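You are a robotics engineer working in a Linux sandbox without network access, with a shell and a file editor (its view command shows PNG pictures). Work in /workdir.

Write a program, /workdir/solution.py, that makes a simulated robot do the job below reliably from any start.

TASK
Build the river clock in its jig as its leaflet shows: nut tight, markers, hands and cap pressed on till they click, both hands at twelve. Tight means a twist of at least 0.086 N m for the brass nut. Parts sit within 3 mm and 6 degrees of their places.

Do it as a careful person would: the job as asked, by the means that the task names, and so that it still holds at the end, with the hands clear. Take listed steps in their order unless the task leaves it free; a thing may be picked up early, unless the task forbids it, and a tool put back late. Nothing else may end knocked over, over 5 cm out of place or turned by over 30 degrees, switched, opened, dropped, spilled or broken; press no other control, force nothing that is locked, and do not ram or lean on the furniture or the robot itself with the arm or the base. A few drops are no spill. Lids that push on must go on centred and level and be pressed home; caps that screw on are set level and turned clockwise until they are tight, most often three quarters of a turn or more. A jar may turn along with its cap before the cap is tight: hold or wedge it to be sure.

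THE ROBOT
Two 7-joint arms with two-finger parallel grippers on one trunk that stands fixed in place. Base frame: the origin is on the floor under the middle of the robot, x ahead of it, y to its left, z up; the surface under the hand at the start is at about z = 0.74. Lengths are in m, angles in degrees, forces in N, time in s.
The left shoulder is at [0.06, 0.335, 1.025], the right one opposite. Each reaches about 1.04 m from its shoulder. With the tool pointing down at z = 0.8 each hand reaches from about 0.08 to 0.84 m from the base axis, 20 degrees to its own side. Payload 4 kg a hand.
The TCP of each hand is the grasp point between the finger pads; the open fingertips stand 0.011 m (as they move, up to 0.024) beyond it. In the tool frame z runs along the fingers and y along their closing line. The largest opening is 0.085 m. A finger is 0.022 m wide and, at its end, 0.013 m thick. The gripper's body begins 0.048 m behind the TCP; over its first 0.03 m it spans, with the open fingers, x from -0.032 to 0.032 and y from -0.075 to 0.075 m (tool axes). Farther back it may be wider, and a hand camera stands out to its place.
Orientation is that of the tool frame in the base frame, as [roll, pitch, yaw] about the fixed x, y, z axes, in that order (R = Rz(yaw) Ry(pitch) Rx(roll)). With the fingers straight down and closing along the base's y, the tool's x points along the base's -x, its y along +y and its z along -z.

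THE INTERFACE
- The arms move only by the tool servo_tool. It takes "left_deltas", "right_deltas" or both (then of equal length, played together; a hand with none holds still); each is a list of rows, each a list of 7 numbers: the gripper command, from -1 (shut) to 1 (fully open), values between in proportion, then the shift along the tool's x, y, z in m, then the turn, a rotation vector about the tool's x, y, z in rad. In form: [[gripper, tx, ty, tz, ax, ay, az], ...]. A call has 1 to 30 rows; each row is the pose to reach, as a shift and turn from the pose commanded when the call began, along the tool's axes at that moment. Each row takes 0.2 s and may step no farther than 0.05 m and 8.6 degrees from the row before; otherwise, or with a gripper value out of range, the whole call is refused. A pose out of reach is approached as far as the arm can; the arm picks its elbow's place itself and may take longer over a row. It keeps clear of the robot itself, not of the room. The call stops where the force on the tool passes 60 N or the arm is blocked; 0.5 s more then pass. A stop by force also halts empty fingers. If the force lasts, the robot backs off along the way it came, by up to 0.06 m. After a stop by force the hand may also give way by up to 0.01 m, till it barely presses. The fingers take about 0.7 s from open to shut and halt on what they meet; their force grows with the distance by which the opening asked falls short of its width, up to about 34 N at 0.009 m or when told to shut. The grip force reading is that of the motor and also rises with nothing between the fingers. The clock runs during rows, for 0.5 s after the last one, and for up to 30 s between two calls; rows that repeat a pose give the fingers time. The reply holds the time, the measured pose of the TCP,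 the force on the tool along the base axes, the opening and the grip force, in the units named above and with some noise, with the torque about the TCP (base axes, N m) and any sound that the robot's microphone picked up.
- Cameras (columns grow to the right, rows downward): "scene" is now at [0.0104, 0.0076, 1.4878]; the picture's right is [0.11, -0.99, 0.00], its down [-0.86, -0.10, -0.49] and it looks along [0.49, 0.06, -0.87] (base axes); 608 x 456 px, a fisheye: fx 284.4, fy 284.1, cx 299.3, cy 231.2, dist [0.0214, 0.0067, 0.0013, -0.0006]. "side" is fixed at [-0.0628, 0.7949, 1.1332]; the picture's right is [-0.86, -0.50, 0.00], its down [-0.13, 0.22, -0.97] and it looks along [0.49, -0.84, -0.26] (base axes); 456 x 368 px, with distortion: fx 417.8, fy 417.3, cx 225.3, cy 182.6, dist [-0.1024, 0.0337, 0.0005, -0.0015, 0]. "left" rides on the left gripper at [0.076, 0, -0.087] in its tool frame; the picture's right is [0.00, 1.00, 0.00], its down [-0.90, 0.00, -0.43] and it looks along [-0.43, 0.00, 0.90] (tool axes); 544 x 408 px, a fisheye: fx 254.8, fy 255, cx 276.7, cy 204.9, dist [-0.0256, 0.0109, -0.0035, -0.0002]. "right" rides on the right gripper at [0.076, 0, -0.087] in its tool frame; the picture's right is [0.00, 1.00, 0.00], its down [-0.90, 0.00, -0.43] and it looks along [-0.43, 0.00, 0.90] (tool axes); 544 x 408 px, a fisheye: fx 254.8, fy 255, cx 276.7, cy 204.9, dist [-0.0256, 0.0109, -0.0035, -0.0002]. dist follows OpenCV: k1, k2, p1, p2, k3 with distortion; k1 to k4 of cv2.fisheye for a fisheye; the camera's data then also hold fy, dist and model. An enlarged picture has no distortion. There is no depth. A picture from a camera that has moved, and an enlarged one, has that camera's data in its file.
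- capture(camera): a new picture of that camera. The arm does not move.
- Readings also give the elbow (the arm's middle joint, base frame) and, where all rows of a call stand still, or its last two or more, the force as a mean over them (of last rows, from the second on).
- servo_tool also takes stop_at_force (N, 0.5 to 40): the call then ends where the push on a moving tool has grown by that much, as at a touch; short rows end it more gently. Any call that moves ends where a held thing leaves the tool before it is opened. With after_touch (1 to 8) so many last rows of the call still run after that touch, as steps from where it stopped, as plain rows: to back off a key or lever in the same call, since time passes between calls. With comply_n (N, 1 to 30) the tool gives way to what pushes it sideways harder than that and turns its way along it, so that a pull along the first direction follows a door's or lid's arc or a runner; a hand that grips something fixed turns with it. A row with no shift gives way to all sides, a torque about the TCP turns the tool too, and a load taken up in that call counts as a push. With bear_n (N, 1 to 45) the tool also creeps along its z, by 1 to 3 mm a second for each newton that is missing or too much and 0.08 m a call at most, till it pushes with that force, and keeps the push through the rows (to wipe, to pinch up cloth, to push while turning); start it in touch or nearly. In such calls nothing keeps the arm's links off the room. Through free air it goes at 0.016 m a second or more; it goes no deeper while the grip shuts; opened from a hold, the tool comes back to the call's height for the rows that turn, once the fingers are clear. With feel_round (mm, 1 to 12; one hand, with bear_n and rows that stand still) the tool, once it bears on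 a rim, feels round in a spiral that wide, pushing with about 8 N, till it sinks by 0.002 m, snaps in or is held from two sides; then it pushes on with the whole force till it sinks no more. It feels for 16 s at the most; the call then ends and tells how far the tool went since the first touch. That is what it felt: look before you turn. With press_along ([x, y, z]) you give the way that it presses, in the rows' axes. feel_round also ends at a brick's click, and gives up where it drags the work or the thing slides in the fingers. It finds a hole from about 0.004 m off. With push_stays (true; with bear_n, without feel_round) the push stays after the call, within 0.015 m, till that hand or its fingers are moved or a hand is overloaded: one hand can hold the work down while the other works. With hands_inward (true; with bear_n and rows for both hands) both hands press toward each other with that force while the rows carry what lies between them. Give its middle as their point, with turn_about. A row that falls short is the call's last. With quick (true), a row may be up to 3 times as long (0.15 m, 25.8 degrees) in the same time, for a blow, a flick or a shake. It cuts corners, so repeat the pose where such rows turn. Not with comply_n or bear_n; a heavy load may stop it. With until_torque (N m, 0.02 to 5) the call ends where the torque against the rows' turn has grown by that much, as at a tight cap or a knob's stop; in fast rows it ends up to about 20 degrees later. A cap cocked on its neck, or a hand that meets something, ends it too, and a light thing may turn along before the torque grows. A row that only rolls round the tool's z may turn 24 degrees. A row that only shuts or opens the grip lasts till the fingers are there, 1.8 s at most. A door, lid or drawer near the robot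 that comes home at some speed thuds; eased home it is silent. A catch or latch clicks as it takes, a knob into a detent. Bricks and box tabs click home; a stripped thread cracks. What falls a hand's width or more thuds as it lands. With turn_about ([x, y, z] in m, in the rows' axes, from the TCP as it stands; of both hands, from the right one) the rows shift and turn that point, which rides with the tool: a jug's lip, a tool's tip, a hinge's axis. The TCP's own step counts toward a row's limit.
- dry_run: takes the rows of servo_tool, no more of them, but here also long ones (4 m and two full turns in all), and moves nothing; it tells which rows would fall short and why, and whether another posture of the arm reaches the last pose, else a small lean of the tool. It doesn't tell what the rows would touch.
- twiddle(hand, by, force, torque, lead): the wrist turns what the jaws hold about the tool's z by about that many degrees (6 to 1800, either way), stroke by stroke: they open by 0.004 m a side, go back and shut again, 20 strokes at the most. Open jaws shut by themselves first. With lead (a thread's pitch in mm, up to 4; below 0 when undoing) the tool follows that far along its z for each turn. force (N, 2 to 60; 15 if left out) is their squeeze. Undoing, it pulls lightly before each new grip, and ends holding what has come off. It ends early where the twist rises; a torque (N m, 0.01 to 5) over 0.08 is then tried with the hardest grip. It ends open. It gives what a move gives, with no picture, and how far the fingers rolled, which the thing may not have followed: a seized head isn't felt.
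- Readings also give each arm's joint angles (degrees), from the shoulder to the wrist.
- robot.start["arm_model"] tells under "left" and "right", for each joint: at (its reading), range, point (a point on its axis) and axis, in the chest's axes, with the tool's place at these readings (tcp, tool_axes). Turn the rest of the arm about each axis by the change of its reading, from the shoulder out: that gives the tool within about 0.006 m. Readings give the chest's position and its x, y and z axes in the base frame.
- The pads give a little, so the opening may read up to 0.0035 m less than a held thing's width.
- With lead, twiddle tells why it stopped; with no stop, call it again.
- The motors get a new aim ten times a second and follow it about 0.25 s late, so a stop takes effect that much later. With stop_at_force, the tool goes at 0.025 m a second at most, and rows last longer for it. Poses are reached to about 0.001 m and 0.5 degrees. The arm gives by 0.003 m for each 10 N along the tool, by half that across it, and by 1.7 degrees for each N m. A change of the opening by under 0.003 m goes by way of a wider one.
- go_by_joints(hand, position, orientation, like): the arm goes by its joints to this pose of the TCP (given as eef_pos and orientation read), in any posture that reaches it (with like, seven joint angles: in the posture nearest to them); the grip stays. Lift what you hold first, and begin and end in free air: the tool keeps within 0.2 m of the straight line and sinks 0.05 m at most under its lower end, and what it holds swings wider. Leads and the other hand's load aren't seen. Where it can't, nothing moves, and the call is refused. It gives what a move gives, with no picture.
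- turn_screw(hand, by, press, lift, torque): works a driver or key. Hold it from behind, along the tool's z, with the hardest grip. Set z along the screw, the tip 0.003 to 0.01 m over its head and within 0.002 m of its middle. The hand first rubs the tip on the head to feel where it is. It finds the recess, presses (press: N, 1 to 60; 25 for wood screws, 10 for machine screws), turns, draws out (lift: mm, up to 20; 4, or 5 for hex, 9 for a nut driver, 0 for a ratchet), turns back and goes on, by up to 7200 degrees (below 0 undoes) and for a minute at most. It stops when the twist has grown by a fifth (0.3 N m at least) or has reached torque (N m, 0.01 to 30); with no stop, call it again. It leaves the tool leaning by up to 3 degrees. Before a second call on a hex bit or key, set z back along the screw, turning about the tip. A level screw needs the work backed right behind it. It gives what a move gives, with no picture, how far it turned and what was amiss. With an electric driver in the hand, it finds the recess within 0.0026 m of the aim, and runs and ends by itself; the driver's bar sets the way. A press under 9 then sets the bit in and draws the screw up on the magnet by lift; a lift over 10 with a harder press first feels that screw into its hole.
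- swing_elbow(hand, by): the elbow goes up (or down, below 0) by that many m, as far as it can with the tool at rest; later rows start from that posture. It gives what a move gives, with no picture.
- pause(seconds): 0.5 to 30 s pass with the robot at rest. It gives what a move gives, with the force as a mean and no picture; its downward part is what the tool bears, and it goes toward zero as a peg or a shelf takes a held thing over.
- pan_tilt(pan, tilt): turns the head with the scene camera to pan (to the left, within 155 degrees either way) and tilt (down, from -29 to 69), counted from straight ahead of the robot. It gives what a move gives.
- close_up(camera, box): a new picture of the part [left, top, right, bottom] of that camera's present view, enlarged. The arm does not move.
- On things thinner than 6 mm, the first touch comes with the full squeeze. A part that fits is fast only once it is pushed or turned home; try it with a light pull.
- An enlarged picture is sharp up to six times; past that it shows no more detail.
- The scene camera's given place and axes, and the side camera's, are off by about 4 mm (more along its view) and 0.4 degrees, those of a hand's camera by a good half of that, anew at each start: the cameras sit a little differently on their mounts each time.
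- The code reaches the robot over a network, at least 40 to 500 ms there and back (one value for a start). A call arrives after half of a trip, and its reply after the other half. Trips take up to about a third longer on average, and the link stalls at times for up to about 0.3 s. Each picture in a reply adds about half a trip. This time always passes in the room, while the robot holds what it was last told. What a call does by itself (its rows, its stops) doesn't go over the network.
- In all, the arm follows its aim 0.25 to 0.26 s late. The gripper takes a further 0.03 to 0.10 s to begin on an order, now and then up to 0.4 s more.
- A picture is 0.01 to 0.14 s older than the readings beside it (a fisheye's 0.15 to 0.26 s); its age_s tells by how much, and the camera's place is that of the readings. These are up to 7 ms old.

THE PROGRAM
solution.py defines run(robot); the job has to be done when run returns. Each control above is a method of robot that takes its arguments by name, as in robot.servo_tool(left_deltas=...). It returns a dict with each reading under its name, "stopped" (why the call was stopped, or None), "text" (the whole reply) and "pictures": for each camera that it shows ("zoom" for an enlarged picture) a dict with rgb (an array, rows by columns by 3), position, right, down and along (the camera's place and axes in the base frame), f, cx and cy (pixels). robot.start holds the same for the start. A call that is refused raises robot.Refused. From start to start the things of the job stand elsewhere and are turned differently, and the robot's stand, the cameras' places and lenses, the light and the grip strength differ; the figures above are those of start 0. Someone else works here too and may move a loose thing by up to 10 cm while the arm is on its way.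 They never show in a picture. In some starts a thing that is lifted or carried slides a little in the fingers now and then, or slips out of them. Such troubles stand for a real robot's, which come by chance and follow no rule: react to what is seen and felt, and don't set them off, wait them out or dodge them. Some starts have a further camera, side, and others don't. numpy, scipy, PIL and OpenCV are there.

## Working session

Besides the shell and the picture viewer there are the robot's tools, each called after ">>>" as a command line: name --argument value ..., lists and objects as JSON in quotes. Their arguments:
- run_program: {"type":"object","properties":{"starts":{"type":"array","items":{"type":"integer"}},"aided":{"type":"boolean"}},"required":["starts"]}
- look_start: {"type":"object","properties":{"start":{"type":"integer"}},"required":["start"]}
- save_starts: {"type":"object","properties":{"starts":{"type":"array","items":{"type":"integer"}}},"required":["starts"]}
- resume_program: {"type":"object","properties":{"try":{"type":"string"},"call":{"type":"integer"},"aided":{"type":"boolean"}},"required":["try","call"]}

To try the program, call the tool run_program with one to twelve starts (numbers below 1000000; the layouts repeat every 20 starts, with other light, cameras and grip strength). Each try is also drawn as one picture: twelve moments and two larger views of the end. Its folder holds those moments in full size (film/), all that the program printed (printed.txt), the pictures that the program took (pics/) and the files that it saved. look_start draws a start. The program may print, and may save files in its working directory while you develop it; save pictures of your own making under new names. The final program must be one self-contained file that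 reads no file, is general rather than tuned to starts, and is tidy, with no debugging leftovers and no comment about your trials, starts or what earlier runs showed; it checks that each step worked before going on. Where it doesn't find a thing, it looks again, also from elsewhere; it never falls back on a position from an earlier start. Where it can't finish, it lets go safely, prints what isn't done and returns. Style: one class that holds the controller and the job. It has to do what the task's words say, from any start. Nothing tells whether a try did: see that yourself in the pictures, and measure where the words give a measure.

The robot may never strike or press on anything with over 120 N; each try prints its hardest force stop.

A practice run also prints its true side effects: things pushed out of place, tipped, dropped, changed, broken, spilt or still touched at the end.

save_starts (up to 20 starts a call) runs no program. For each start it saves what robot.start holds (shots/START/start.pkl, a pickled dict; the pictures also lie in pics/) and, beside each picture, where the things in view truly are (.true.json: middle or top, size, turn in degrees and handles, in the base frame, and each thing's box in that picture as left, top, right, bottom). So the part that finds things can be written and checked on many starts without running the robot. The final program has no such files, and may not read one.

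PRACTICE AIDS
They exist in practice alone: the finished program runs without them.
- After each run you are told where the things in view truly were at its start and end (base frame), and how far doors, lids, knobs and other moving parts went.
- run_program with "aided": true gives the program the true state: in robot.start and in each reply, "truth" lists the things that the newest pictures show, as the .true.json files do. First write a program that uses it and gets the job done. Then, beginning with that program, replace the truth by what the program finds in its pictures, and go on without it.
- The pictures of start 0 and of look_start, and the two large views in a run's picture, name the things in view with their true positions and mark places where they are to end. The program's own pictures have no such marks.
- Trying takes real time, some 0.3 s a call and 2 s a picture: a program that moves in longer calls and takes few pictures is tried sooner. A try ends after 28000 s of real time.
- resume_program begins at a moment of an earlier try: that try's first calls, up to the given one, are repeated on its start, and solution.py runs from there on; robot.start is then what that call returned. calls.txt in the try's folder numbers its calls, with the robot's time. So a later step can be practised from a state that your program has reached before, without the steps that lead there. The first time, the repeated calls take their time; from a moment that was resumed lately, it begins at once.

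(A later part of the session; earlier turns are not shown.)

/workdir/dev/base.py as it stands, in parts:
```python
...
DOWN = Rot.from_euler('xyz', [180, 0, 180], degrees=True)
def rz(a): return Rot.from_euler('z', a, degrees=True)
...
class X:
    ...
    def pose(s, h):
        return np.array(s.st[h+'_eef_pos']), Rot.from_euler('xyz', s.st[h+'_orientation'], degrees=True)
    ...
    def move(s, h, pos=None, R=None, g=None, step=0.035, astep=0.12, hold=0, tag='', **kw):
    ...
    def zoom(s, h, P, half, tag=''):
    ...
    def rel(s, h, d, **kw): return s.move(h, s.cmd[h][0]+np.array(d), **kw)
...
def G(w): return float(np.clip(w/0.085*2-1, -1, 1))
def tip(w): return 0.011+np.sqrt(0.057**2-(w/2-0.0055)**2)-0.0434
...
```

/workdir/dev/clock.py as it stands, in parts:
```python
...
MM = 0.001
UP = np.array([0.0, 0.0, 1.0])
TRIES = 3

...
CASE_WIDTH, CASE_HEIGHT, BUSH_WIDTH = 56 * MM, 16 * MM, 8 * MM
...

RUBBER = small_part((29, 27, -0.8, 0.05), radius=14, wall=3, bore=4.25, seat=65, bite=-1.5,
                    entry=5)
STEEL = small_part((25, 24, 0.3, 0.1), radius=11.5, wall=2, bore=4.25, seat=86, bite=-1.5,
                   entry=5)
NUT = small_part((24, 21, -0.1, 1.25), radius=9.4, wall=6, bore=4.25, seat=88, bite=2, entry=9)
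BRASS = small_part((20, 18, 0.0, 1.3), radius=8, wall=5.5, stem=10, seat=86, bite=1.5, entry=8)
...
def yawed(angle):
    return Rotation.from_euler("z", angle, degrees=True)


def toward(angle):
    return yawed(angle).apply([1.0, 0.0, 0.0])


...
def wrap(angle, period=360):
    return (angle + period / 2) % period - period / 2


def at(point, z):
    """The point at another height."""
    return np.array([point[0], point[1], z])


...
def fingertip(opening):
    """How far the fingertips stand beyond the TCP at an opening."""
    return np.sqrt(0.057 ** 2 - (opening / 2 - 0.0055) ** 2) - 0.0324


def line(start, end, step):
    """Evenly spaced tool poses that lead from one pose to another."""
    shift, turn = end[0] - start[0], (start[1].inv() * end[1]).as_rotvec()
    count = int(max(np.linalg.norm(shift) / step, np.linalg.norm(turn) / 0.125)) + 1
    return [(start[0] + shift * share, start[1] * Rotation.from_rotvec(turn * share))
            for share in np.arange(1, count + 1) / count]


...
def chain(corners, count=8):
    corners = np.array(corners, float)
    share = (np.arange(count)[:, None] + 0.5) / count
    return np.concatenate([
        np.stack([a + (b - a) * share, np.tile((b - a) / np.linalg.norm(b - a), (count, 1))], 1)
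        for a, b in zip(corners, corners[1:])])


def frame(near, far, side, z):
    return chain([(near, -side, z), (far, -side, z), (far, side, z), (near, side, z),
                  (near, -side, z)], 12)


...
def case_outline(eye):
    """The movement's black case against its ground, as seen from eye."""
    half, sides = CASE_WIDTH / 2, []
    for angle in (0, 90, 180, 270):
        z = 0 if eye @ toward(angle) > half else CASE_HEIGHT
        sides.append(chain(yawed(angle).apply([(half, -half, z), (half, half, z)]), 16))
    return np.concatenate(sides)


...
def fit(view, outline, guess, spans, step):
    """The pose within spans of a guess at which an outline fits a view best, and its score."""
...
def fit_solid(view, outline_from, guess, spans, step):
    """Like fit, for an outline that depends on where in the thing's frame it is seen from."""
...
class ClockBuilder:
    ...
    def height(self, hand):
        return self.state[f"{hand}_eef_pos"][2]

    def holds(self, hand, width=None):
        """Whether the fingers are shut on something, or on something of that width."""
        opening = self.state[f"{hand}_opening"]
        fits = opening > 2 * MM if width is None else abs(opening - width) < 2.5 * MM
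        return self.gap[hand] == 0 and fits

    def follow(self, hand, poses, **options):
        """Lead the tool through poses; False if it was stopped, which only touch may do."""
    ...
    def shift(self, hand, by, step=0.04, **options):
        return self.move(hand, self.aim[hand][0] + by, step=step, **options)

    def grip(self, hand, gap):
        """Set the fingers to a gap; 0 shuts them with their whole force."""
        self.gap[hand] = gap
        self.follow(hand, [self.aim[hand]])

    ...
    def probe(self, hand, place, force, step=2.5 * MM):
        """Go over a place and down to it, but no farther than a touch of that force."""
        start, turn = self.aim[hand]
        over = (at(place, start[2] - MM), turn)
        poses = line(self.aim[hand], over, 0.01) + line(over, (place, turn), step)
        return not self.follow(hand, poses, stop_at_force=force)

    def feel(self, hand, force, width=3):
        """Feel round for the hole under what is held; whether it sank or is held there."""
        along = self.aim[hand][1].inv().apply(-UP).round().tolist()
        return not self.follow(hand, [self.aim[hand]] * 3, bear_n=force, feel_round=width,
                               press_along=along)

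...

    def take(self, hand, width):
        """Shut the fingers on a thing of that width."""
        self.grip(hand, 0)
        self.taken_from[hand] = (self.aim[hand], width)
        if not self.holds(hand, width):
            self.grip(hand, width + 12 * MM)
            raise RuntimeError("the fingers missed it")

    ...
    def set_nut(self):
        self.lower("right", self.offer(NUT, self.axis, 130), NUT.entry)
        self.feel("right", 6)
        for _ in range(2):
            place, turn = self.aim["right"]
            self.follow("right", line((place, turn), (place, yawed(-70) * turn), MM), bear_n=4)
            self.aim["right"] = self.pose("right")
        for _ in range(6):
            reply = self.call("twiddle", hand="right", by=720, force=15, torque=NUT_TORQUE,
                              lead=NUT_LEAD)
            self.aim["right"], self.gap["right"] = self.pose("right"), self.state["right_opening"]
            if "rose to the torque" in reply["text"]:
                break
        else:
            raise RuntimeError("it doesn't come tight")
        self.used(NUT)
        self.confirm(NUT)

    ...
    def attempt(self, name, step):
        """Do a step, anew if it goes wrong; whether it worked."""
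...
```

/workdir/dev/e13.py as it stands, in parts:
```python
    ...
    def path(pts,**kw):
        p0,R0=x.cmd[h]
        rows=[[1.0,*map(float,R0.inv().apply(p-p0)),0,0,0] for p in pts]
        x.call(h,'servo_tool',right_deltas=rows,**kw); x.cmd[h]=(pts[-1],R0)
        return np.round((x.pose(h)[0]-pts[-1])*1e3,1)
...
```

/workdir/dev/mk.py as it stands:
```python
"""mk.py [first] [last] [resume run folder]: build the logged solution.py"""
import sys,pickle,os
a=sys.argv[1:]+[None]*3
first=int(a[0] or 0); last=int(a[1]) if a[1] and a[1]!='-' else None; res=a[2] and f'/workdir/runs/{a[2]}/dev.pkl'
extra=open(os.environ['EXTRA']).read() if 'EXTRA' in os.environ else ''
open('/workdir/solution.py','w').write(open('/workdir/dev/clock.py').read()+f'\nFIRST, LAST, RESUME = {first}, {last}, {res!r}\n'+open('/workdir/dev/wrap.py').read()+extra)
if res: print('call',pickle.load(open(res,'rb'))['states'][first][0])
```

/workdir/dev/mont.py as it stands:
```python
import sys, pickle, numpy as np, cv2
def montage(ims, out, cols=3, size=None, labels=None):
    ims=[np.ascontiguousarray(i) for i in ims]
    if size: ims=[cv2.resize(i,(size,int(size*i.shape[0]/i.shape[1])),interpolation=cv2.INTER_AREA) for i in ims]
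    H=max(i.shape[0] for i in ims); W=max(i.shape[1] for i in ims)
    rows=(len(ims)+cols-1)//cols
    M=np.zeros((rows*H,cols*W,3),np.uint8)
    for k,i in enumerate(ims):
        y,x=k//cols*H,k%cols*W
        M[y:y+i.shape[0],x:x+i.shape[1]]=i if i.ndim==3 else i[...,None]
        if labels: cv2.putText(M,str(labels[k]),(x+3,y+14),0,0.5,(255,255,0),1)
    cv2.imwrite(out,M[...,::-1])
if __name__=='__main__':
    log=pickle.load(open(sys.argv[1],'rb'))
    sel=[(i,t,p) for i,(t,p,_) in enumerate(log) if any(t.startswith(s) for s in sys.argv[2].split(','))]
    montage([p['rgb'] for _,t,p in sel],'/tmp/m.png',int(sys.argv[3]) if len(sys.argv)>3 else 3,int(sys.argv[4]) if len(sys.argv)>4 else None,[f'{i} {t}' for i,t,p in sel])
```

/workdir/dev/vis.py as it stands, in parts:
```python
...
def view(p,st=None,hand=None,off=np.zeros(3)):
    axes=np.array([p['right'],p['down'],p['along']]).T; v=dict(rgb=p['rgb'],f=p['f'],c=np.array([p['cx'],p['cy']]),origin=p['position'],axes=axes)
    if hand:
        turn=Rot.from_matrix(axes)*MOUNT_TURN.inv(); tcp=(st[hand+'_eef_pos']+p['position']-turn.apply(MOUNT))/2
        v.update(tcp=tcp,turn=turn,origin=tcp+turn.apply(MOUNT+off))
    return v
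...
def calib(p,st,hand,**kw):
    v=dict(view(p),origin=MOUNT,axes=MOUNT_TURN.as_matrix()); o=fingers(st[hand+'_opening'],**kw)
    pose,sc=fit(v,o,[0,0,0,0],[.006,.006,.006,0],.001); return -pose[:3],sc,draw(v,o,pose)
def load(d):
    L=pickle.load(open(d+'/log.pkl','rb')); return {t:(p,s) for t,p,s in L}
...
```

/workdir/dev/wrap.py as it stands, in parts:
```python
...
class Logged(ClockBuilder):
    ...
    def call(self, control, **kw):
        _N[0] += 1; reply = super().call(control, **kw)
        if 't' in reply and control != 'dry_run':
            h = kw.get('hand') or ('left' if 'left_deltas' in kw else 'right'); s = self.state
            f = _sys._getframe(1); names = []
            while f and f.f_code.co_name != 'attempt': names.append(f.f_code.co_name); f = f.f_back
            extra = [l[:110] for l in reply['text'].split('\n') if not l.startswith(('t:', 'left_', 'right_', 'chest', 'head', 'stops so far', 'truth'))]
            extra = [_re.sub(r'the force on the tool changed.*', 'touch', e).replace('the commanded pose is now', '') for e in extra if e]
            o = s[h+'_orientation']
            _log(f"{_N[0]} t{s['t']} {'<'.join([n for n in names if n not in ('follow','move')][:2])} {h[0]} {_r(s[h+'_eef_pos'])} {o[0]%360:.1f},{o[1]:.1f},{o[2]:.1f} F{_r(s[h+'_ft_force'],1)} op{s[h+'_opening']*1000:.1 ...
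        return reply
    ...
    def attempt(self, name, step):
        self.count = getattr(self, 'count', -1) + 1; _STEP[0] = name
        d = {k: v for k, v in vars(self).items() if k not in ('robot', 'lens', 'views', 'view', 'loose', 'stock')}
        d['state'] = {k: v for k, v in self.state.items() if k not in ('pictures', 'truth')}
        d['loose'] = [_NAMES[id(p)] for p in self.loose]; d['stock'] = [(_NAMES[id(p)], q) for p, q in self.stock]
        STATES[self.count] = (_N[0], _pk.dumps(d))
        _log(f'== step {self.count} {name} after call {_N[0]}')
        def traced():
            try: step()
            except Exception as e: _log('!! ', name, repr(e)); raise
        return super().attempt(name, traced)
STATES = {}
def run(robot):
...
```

View /tmp/m.png

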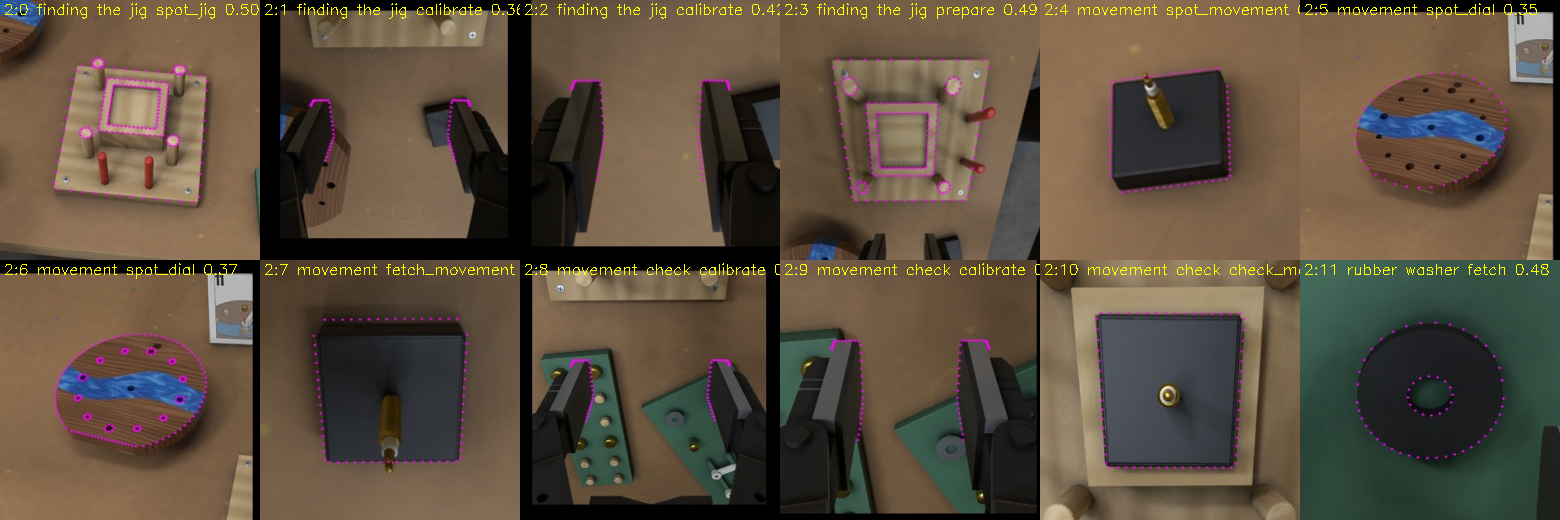

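View /workdir/runs/022_start2/film.png

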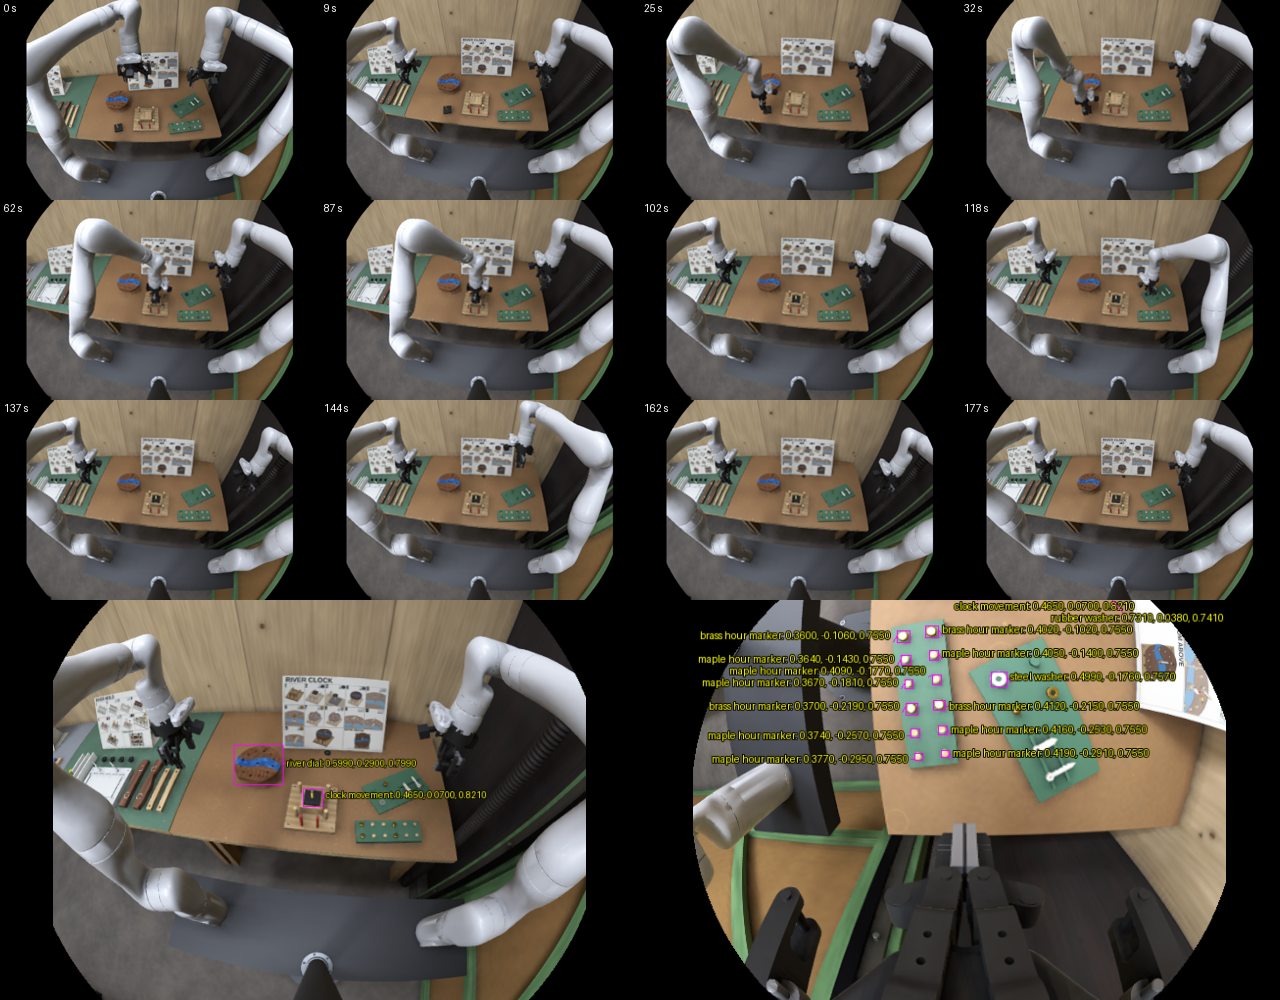

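```bash
cd /workdir && sed -i "s/'stops so far', 'truth'))\]/'stops so far', 'truth')) and 'joints allow' not in l]/" dev/wrap.py && sed -n '20,26p;44,48p' runs/022_start2/calls.txt | cut -c1-150
cat dev/base.py > solution.py; cat >> solution.py <<'E'
def run(robot):
    x = X(robot); h='left'
    p,R=x.pose(h); print(p)
    x.call(h,'pause',seconds=0.5)
    try: x.call(h,'go_by_joints',hand=h,position=list(p),orientation=list(x.st['left_orientation']),like=list(x.st['left_joint angles']))
    except Exception as e: print(e)
    x.cmd[h]=(p,R)
    x.rel(h,[0,0,-0.006],step=0.002,stop_at_force=4,tag='probe')
    x.move(h,g=G(0.068)); x.rel(h,[0,0,0.03],step=0.005); x.move(h,[0.42,0.42,1.04])
    h='right'; R=rz(-60)*DOWN
    for W,w in (([0.5527,-0.144],0.039),([0.499,-0.176],0.034),([0.581,-0.1906],0.030),([0.5253,-0.2231],0.024),([0.402,-0.102],0.027),([0.405,-0.14],0.023),([0.5622,-0.2826],0.024)):
        if W[1]<-0.28: R=rz(-150)*DOWN
        x.brief,b=(lambda *a:None),x.brief
        x.move(h,[*W,0.83],R,g=G(w)); x.move(h,[*W,0.79],step=0.01); x.brief=b
        x.rel(h,[0,0,-0.03],step=0.002,stop_at_force=3,tag='touch'); print('tip z',x.pose(h)[0][2]-tip(w))
        x.brief=lambda *a:None; x.rel(h,[0,0,0.05],step=0.01); x.brief=b
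E
```

```text
20 36.2 s servo_tool
21 39.8 s servo_tool
22 43.9 s servo_tool
23 61.5 s servo_tool
24 63.6 s servo_tool
25 66.2 s servo_tool
26 69.5 s servo_tool
44 122.4 s servo_tool
45 124.7 s servo_tool
46 126.8 s servo_tool
47 129.5 s servo_tool
48 129.7 s close_up
```

>>> resume_program --try "022_start2" --call 23

```text
start 2: the program ran to its end; ended at 131 s after 34 calls; force stops 0; side effects: none; picture: runs/023_start2/film.png
truly, at the start (base frame, m): clock movement middle [0.388, 0.263, 0.772], turned -76.0 degrees; river dial middle [0.599, 0.29, 0.799], turned -100.0 degrees; rubber washer middle [0.554, -0.144, 0.757], turned -60.0 degrees; steel washer middle [0.499, -0.176, 0.757], turned -60.0 degrees; brass hour marker middle [0.36, -0.106, 0.755], turned -85.0 degrees; maple hour marker middle [0.364, -0.143, 0.755], turned -85.0 degrees; maple hour marker middle [0.367, -0.181, 0.755], turned -85.0 degrees; brass hour marker middle [0.37, -0.219, 0.755], turned -85.0 degrees; maple hour marker middle [0.374, -0.257, 0.755], turned -85.0 degrees; maple hour marker middle [0.377, -0.295, 0.755], turned -85.0 degrees; brass hour marker middle [0.402, -0.102, 0.755], turned -85.0 degrees; maple hour marker middle [0.405, -0.14, 0.755], turned -85.0 degrees; maple hour marker middle [0.409, -0.177, 0.755], turned -85.0 degrees; brass hour marker middle [0.412, -0.215, 0.755], turned -85.0 degrees; maple hour marker middle [0.416, -0.253, 0.755], turned -85.0 degrees; maple hour marker middle [0.419, -0.291, 0.755], turned -85.0 degrees
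truly, at the end (base frame, m): clock movement middle [0.465, 0.071, 0.821], turned -90.0 degrees; river dial middle [0.599, 0.29, 0.799], turned -100.0 degrees; rubber washer middle [0.554, -0.144, 0.757], turned -60.0 degrees; steel washer middle [0.499, -0.176, 0.757], turned -60.0 degrees; brass hour marker middle [0.36, -0.106, 0.755], turned -85.0 degrees; maple hour marker middle [0.364, -0.143, 0.755], turned -85.0 degrees; maple hour marker middle [0.367, -0.181, 0.755], turned -85.0 degrees; brass hour marker middle [0.37, -0.219, 0.755], turned -85.0 degrees; maple hour marker middle [0.374, -0.257, 0.755], turned -85.0 degrees; maple hour marker middle [0.377, -0.295, 0.755], turned -85.0 degrees; brass hour marker middle [0.402, -0.102, 0.755], turned -85.0 degrees; maple hour marker middle [0.405, -0.14, 0.755], turned -85.0 degrees; maple hour marker middle [0.409, -0.177, 0.755], turned -85.0 degrees; brass hour marker middle [0.412, -0.215, 0.755], turned -85.0 degrees; maple hour marker middle [0.416, -0.253, 0.755], turned -85.0 degrees; maple hour marker middle [0.419, -0.291, 0.755], turned -85.0 degrees
"]
move t 66.0 [0.4652, 0.0693, 0.8172] [-179.6, -0.1, -89.8] F [-0.4, -0.5, 0.0] M [0.0, 0.01, 0.0] op 0.0687 0.0 []
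move t 68.2 [0.4648, 0.0693, 0.8473] [-179.6, -0.1, -89.8] F [0.2, -0.9, 0.3] M [-0.01, 0.0, 0.01] op 0.0687 0.1 []
move t 71.5 [0.4193, 0.4208, 1.0407] [-179.6, -0.1, -89.8] F [-0.2, -1.4, 0.0] M [-0.01, 0.01, -0.01] op 0.0687 0.1 []
touch t 78.5 [0.5526, -0.1427, 0.7708] [180.0, -0.1, 120.1] F [0.3, 0.6, 0.3] M [-0.03, 0.06, 0.01] op 0.0396 0.0 ["stopped in row 12 (right hand): the force on the tool changed by as much as was asked; the commanded pose now lies on the row's line, as far along as the tool got"]
tip z 0.7479460408658348
touch t 86.6 [0.4987, -0.1754, 0.7709] [179.9, -0.1, 120.1] F [-0.2, 0.1, 1.1] M [-0.02, 0.01, 0.02] op 0.0345 0.0 ["stopped in row 13 (right hand): the force on the tool changed by as much as was asked; the commanded pose now lies on the row's line, as far along as the tool got"]
tip z 0.7474721395717157
touch t 94.6 [0.5806, -0.1889, 0.77] [180.0, -0.1, 120.1] F [-0.3, -0.4, 0.3] M [-0.02, 0.02, 0.0] op 0.0304 0.0 ["stopped in row 12 (right hand): the force on the tool changed by as much as was asked; the commanded pose now lies on the row's line, as far along as the tool got"]
tip z 0.7461972420605537
touch t 104.2 [0.525, -0.2218, 0.7726] [180.0, -0.1, 120.0] F [0.0, -0.2, 0.4] M [-0.03, -0.02, 0.01] op 0.0236 0.1 ["stopped in row 14 (right hand): the force on the tool changed by as much as was asked; the commanded pose now lies on the row's line, as far along as the tool got"]
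tip z 0.748371826799728
touch t 111.9 [0.4028, -0.1014, 0.7774] [179.9, -0.1, 120.0] F [0.6, -0.6, 0.6] M [-0.02, -0.02, 0.02] op 0.0274 0.8 ["stopped in row 8 (right hand): the force on the tool changed by as much as was asked; the commanded pose now lies on the row's line, as far along as the tool got"]
tip z 0.7533641957619102
touch t 119.4 [0.4044, -0.1385, 0.7782] [180.0, -0.2, 119.9] F [0.1, 0.5, 0.3] M [-0.03, 0.01, -0.02] op 0.0235 0.3 ["stopped in row 8 (right hand): the force on the tool changed by as much as was asked; the commanded pose now lies on the row's line, as far along as the tool got"]
tip z 0.7539166691169265
touch t 128.7 [0.5618, -0.2807, 0.7788] [-179.9, 0.0, 30.2] F [-0.5, 0.3, 0.7] M [-0.02, -0.01, 0.01] op 0.0235 0.1 ["stopped in row 7 (right hand): the force on the tool changed by as much as was asked; the commanded pose now lies on the row's line, as far along as the tool got"]
tip z 0.7545718267997281
```

```bash
cd /workdir && head -5 runs/023_start2/printed.txt | cut -c1-330; python3 - <<'E'
import cv2,glob,numpy as np
fs=sorted(glob.glob('runs/022_start2/pics/*zoom.png')); print([f[-12:-9] for f in fs])
import sys; sys.path.insert(0,'dev')
from mont import montage
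montage([cv2.imread(f)[...,::-1] for f in fs if f[-12:-9] in ('016','017','049','050')],'/tmp/m.png',3,500)
E
```

```text
[0.4653 0.0694 0.8172]
pause t 62.5 [0.4652, 0.0694, 0.8172] [-179.7, -0.2, -89.9] F [1.0, -1.3, 6.7] M [0.08, 0.17, -0.09] op 0.0559 35.4 []
go_by_joints t 63.6 [0.4652, 0.0694, 0.8173] [-179.7, -0.3, -89.9] F [-0.6, -1.5, 0.2] M [-0.02, 0.04, -0.05] op 0.0559 35.0 []
probe t 64.9 [0.4653, 0.0693, 0.8173] [-179.6, -0.1, -89.8] F [-0.7, 0.3, 0.0] M [-0.03, -0.01, 0.03] op 0.0559 35.3 ["stopped in row 3 (left hand): the force on the tool changed by as much as was asked; the commanded pose now lies on the row's line, as far along as the tool got"]
move t 66.0 [0.4652, 0.0693, 0.8172] [-179.6, -0.1, -89.8] F [-0.4, -0.5, 0.0] M [0.0, 0.01, 0.0] op 0.0687 0.0 []
['006', '007', '008', '011', '013', '015', '016', '019', '045', '048', '050', '051', '054', '061', '062', '063', '066', '068', '071', '073', '076', '077', '078', '081', '083', '085', '088']
```

View /tmp/m.png

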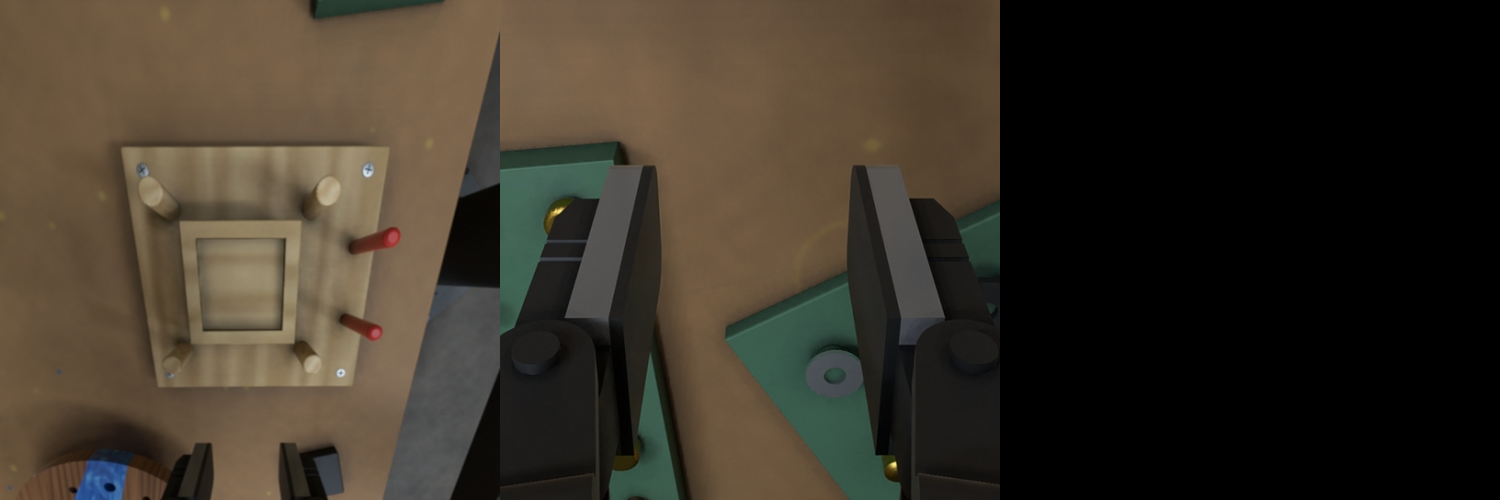

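```bash
cd /workdir && cat > /tmp/a.py <<'E'
import sys,pickle; sys.path.insert(0,'dev')
from clock import *
from mont import montage
D=pickle.load(open('runs/022_start2/dev.pkl','rb'))
n,_,v=[s for s in D['seen'] if s[0]==16][0]
v=SimpleNamespace(**v,rgb=cv2.imread('runs/022_start2/pics/019_zoom.png')[...,::-1].copy())
g=np.array([.389,.262,.74,14.5])
print(fit_solid(v,case_outline,g,[.003,.003,.008,3],.001))
for h in (26,26.5,27,27.5,28):
    print(h,fit(v,frame(-h*MM,h*MM,h*MM,.016),g,[.003,.003,0,3],.001))
im=cv2.convertScaleAbs(v.rgb,alpha=2.2); cv2.imwrite('/tmp/m.png',cv2.resize(im[100:480,90:450,::-1],None,fx=2,fy=2))
print(v.origin,v.rgb.shape)
E
python3 /tmp/a.py; cat runs/022_start2/pics/019_zoom.json | tr -d ' \n'
```

```text
(array([ 0.3881875 ,  0.2641875 ,  0.7355    , 14.31339552]), 0.6057456731796265)
26 (array([ 0.388625  ,  0.262875  ,  0.74      , 14.29694317]), 0.4551778733730316)
26.5 (array([ 0.3880625,  0.2616875,  0.74     , 14.5      ]), 0.5484066605567932)
27 (array([ 0.3889375,  0.2625   ,  0.74     , 14.4022319]), 0.6046609282493591)
27.5 (array([ 0.3885   ,  0.2624375,  0.74     , 14.5      ]), 0.560583770275116)
28 (array([ 0.389     ,  0.2618125 ,  0.74      , 14.40572361]), 0.3873397409915924)
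[0.40377443 0.18512787 0.92634552] (544, 544, 3)
{"position":[0.4059,0.187,0.9256],"right":[-0.9703,-0.2422,-0.0035],"down":[-0.22,0.8753,0.4306],"along":[-0.1012,0.4185,-0.9026],"f":781.7,"cx":279.8,"cy":294.8,"age_s":0.209}
```

View /tmp/m.png

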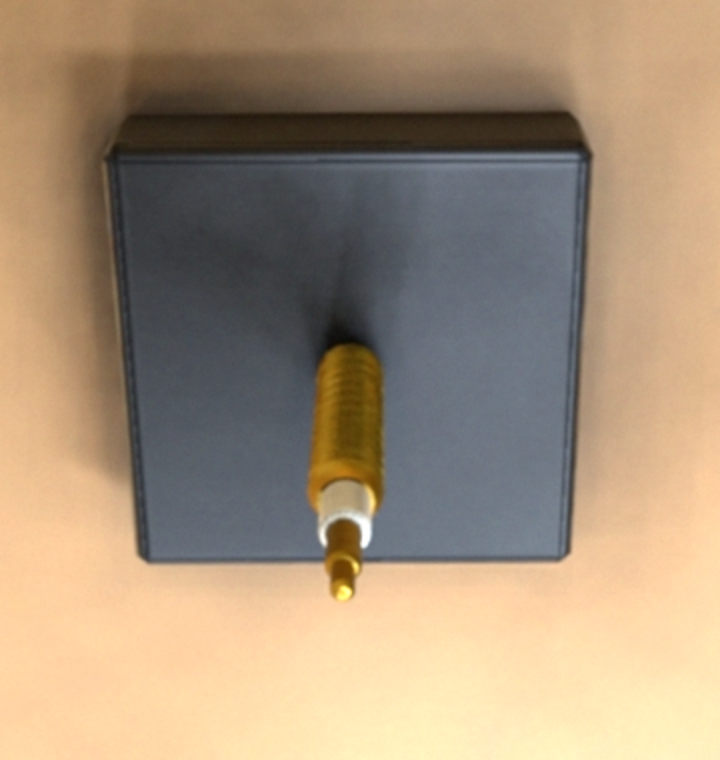

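```bash
cd /workdir && cat > /tmp/a.py <<'E'
import sys,pickle; sys.path.insert(0,'dev')
import vis
from clock import *
np.set_printoptions(precision=1,suppress=True)
def V(v): return SimpleNamespace(rgb=v['rgb'],f=v['f'],centre=v['c'],axes=v['axes'],origin=v['origin'])
def oc(half,top,bot):
    def f(eye):
        return np.concatenate([chain(yawed(a).apply([(half,-.025,z),(half,.025,z)]),16) for a in (0,90,180,270) for z in [bot if eye@toward(a)>half else top]])
    return f
data=[]
for d in vis.RUNS:
    if d.endswith(('t2','t5')): continue
    L=vis.load(d); T=L['truth'][1]['clock movement'][0]
    off=np.mean([vis.calib(*L[k],'left',dz=-.0025)[0] for k in ('Lf60','Lf30')],0)
    data.append((V(vis.view(*L['mov'],'left',off)),np.array([*T['centre'][:2],.74,T['yaw']])))
for half,top,bot in ((28,16,0),(28,14.5,1.5),(27.5,14.5,1.5),(28,13,3),(27.5,16,0)):
    r=[fit_solid(v,oc(half*MM,top*MM,bot*MM),g,[.004,.004,0,3],.002) for v,g in data]
    print(half,top,bot,np.round([s for _,s in r],2),[(p-g)[:2]*1e3 for (p,_),(_,g) in zip(r,data)])
E
python3 /tmp/a.py
```

```text
28 16 0 [0.5 0.5 0.4 0.5 0.5] [array([-0.1, -2. ]), array([-0.7, -1.1]), array([ 0.8, -0.5]), array([-0.6, -1.7]), array([-1.6, -0.8])]
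28 14.5 1.5 [0.6 0.6 0.6 0.6 0.6] [array([-0.4, -1.4]), array([-0.7, -0.4]), array([ 0.5, -1.1]), array([-0.3, -1.3]), array([-1.2, -0.3])]
27.5 14.5 1.5 [0.5 0.5 0.6 0.6 0.6] [array([0.1, 2.6]), array([-1.7, -0.6]), array([ 0.6, -1.1]), array([-0.6, -1.2]), array([-1.6, -0.1])]
28 13 3 [0.5 0.6 0.6 0.6 0.5] [array([0.1, 2.8]), array([-0.8, -0.8]), array([ 0.6, -1.3]), array([-0.8, -1.3]), array([-1.4,  0.1])]
27.5 16 0 [0.6 0.6 0.7 0.6 0.6] [array([-0.4, -1.6]), array([-0.7, -0.6]), array([ 0.6, -1.3]), array([-0.7, -1.3]), array([-1.7, -0.2])]
```

```bash
cd /workdir && cat > dev/ed.py <<'E'
class Ed:
    def __init__(s,f='/workdir/dev/clock.py'): s.f=f; s.s=open(f).read()
    def rep(s,a,b,n=1):
        assert s.s.count(a)==n,(a,s.s.count(a)); s.s=s.s.replace(a,b)
    def span(s,a,b,new):
        i=s.s.index(a); j=s.s.index(b,i); s.s=s.s[:i]+new+s.s[j:]
    def save(s): compile(s.s,s.f,'exec'); open(s.f,'w').write(s.s)
E
python3 - <<'E'
import sys; sys.path.insert(0,'/workdir/dev')
from ed import Ed
e=Ed()
e.rep("z = 0 if eye @ toward(angle) > half else CASE_HEIGHT","z = chamfer if eye @ toward(angle) > half else CASE_HEIGHT - chamfer")
e.rep("half, sides = CASE_WIDTH / 2, []","half, chamfer, sides = CASE_WIDTH / 2, 1.5 * MM, []")
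e.rep("[(half, -half, z), (half, half, z)]","[(half, -0.9 * half, z), (half, 0.9 * half, z)]")
e.rep('''seat=65, bite=-1.5,
                    entry=5)''','''seat=65, bite=-6,
                    entry=12)''')
e.rep('''seat=86, bite=-1.5,
                   entry=5)''','''seat=86, bite=-5,
                   entry=7)''')
e.rep("seat=88, bite=2, entry=9","seat=88, bite=-2.5, entry=9")
e.span("    def feel(self","    def take(self",'''    def relax(self, hand):
        """After bearing on something, make the pose the arm has the one it is told."""
        self.call("go_by_joints", hand=hand, position=list(self.state[f"{hand}_eef_pos"]),
                  orientation=list(self.state[f"{hand}_orientation"]),
                  like=list(self.state[f"{hand}_joint angles"]))
        self.aim[hand] = self.pose(hand)

    def feel(self, hand, force, width=3):
        """Feel round for the hole under what is held."""
        along = self.aim[hand][1].inv().apply(-UP).round().tolist()
        if self.follow(hand, [self.aim[hand]] * 3, bear_n=force, feel_round=width,
                       press_along=along):
            self.relax(hand)

    def lower(self, hand, place, entry):
        """Bring the TCP down to within entry of a place, feeling for the way where held up."""
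        clicks = self.clicks
        self.probe(hand, place - 4 * MM * UP, 4)
        while self.height(hand) > place[2] + entry and self.clicks == clicks:
            before = self.height(hand)
            if self.holds(hand):
                self.feel(hand, 10)
            if self.height(hand) > place[2] + entry and self.clicks == clicks:
                self.probe(hand, at(self.aim[hand][0], place[2] - 4 * MM), 4)
                if self.height(hand) > before - MM:
                    raise RuntimeError("it didn't go down to its seat")

''')
e.rep('''        self.feel("right", 6)
        for _ in range(2):
            place, turn = self.aim["right"]
            self.follow("right", line((place, turn), (place, yawed(-70) * turn), MM), bear_n=4)
            self.aim["right"] = self.pose("right")
''','''        if self.height("right") > NUT.seat + 5.5 * MM + NUT.bite + fingertip(2 * NUT.radius):
            self.feel("right", 6)
        place, turn = self.aim["right"]
        self.follow("right", line((place, turn), (place, yawed(-140) * turn), MM), bear_n=4)
        self.relax("right")
        self.grip("right", 2 * NUT.radius + 8 * MM)
        self.shift("right", 4.5 * MM * UP, step=1.6 * MM)
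''')
e.rep("TRIES = 3","TRIES = 2")
e.save()
e=Ed('/workdir/dev/wrap.py')
e.rep('''        return super().attempt(name, traced)''','''        ok = super().attempt(name, traced)
        if not ok and GO_ON and name.startswith(('rubber', 'steel', 'nut', 'marker', 'hour', 'minute', 'cap')):
            print('SKIPPED', name); super().attempt('clear', partial(self.put_back, 'right')); return True
        return ok''')
e.rep("STATES = {}","STATES = {}; GO_ON = True")
e.save()
E
python3 dev/mk.py
```

```text
(no output)
```

>>> run_program --starts '[10,3]'

```text
start 10: the program ran to its end; ended at 152 s after 61 calls; force stops 0; side effects: none; picture: runs/024_start10/film.png
truly, at the start (base frame, m): clock movement middle [0.375, 0.248, 0.772], turned -102.0 degrees; river dial middle [0.556, 0.268, 0.799], turned -55.0 degrees; rubber washer middle [0.681, -0.099, 0.757], turned -90.0 degrees; steel washer middle [0.617, -0.099, 0.757], turned -90.0 degrees; brass hour marker middle [0.401, -0.085, 0.755], turned -96.0 degrees; maple hour marker middle [0.397, -0.122, 0.755], turned -96.0 degrees; maple hour marker middle [0.393, -0.16, 0.755], turned -96.0 degrees; brass hour marker middle [0.389, -0.198, 0.755], turned -96.0 degrees; maple hour marker middle [0.385, -0.236, 0.755], turned -96.0 degrees; maple hour marker middle [0.381, -0.274, 0.755], turned -96.0 degrees; brass hour marker middle [0.442, -0.089, 0.755], turned -96.0 degrees; maple hour marker middle [0.438, -0.127, 0.755], turned -96.0 degrees; maple hour marker middle [0.434, -0.165, 0.755], turned -96.0 degrees; brass hour marker middle [0.431, -0.202, 0.755], turned -96.0 degrees; maple hour marker middle [0.427, -0.24, 0.755], turned -96.0 degrees; maple hour marker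 middle [0.423, -0.278, 0.755], turned -96.0 degrees
truly, at the end (base frame, m): clock movement middle [0.465, 0.07, 0.821], turned -90.0 degrees; river dial middle [0.556, 0.268, 0.799], turned -55.0 degrees; rubber washer middle [0.466, 0.07, 0.806], turned -114.0 degrees; steel washer middle [0.617, -0.099, 0.757], turned -90.0 degrees; brass hour marker middle [0.401, -0.085, 0.755], turned -96.0 degrees; maple hour marker middle [0.397, -0.122, 0.755], turned -96.0 degrees; maple hour marker middle [0.393, -0.16, 0.755], turned -96.0 degrees; brass hour marker middle [0.389, -0.198, 0.755], turned -96.0 degrees; maple hour marker middle [0.385, -0.236, 0.755], turned -96.0 degrees; maple hour marker middle [0.381, -0.274, 0.755], turned -96.0 degrees; brass hour marker middle [0.442, -0.089, 0.755], turned -96.0 degrees; maple hour marker middle [0.438, -0.127, 0.755], turned -96.0 degrees; maple hour marker middle [0.434, -0.165, 0.755], turned -96.0 degrees; brass hour marker middle [0.431, -0.202, 0.755], turned -96.0 degrees; maple hour marker middle [0.427, -0.24, 0.755], turned -96.0 degrees; maple hour marker middle [0.423, -0.278, 0.755], turned -96.0 degrees
dial: the left arm: out of reach
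dial: the left arm: out of reach
Not done: dial, dial check, steel washer, nut, dial check, marker 12, marker 3, marker 6, marker 9, marker 1, marker 2, marker 4, marker 5, marker 7, marker 8, marker 10, marker 11, dial check, hour hand, minute hand, cap
t 152.2 calls 61

start 3: the program ran to its end; ended at 160 s after 74 calls; force stops 0; side effects: none; picture: runs/024_start3/film.png
truly, at the start (base frame, m): clock movement middle [0.432, 0.22, 0.772], turned -125.0 degrees; river dial middle [0.416, 0.421, 0.799], turned -124.0 degrees; rubber washer middle [0.609, -0.119, 0.757], turned -93.0 degrees; steel washer middle [0.545, -0.116, 0.757], turned -93.0 degrees; brass hour marker middle [0.351, -0.151, 0.755], turned -80.0 degrees; maple hour marker middle [0.358, -0.188, 0.755], turned -80.0 degrees; maple hour marker middle [0.364, -0.225, 0.755], turned -80.0 degrees; brass hour marker middle [0.371, -0.263, 0.755], turned -80.0 degrees; maple hour marker middle [0.377, -0.3, 0.755], turned -80.0 degrees; maple hour marker middle [0.384, -0.338, 0.755], turned -80.0 degrees; brass hour marker middle [0.392, -0.143, 0.755], turned -80.0 degrees; maple hour marker middle [0.399, -0.181, 0.755], turned -80.0 degrees; maple hour marker middle [0.405, -0.218, 0.755], turned -80.0 degrees; brass hour marker middle [0.412, -0.256, 0.755], turned -80.0 degrees; maple hour marker middle [0.418, -0.293, 0.755], turned -80.0 degrees; maple hour marker middle [0.425, -0.331, 0.755], turned -80.0 degrees
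truly, at the end (base frame, m): clock movement middle [0.464, 0.07, 0.821], turned -90.0 degrees; river dial middle [0.454, 0.227, 0.759], turned 129.0 degrees; rubber washer middle [0.464, 0.07, 0.806], turned -121.0 degrees; steel washer middle [0.545, -0.116, 0.757], turned -93.0 degrees; brass hour marker middle [0.351, -0.151, 0.755], turned -80.0 degrees; maple hour marker middle [0.358, -0.188, 0.755], turned -80.0 degrees; maple hour marker middle [0.364, -0.225, 0.755], turned -80.0 degrees; brass hour marker middle [0.371, -0.263, 0.755], turned -80.0 degrees; maple hour marker middle [0.377, -0.3, 0.755], turned -80.0 degrees; maple hour marker middle [0.384, -0.338, 0.755], turned -80.0 degrees; brass hour marker middle [0.392, -0.143, 0.755], turned -80.0 degrees; maple hour marker middle [0.399, -0.181, 0.755], turned -80.0 degrees; maple hour marker middle [0.405, -0.218, 0.755], turned -80.0 degrees; brass hour marker middle [0.412, -0.256, 0.755], turned -80.0 degrees; maple hour marker middle [0.418, -0.293, 0.755], turned -80.0 degrees; maple hour marker middle [0.425, -0.331, 0.755], turned -80.0 degrees
dial: the left arm: stopped in row 8 (left hand): the held thing left the tool; the commanded pose is now the measured one
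dial: it isn't to be seen
Not done: dial, dial check, steel washer, nut, dial check, marker 12, marker 3, marker 6, marker 9, marker 1, marker 2, marker 4, marker 5, marker 7, marker 8, marker 10, marker 11, dial check, hour hand, minute hand, cap
t 160.3 calls 74
```

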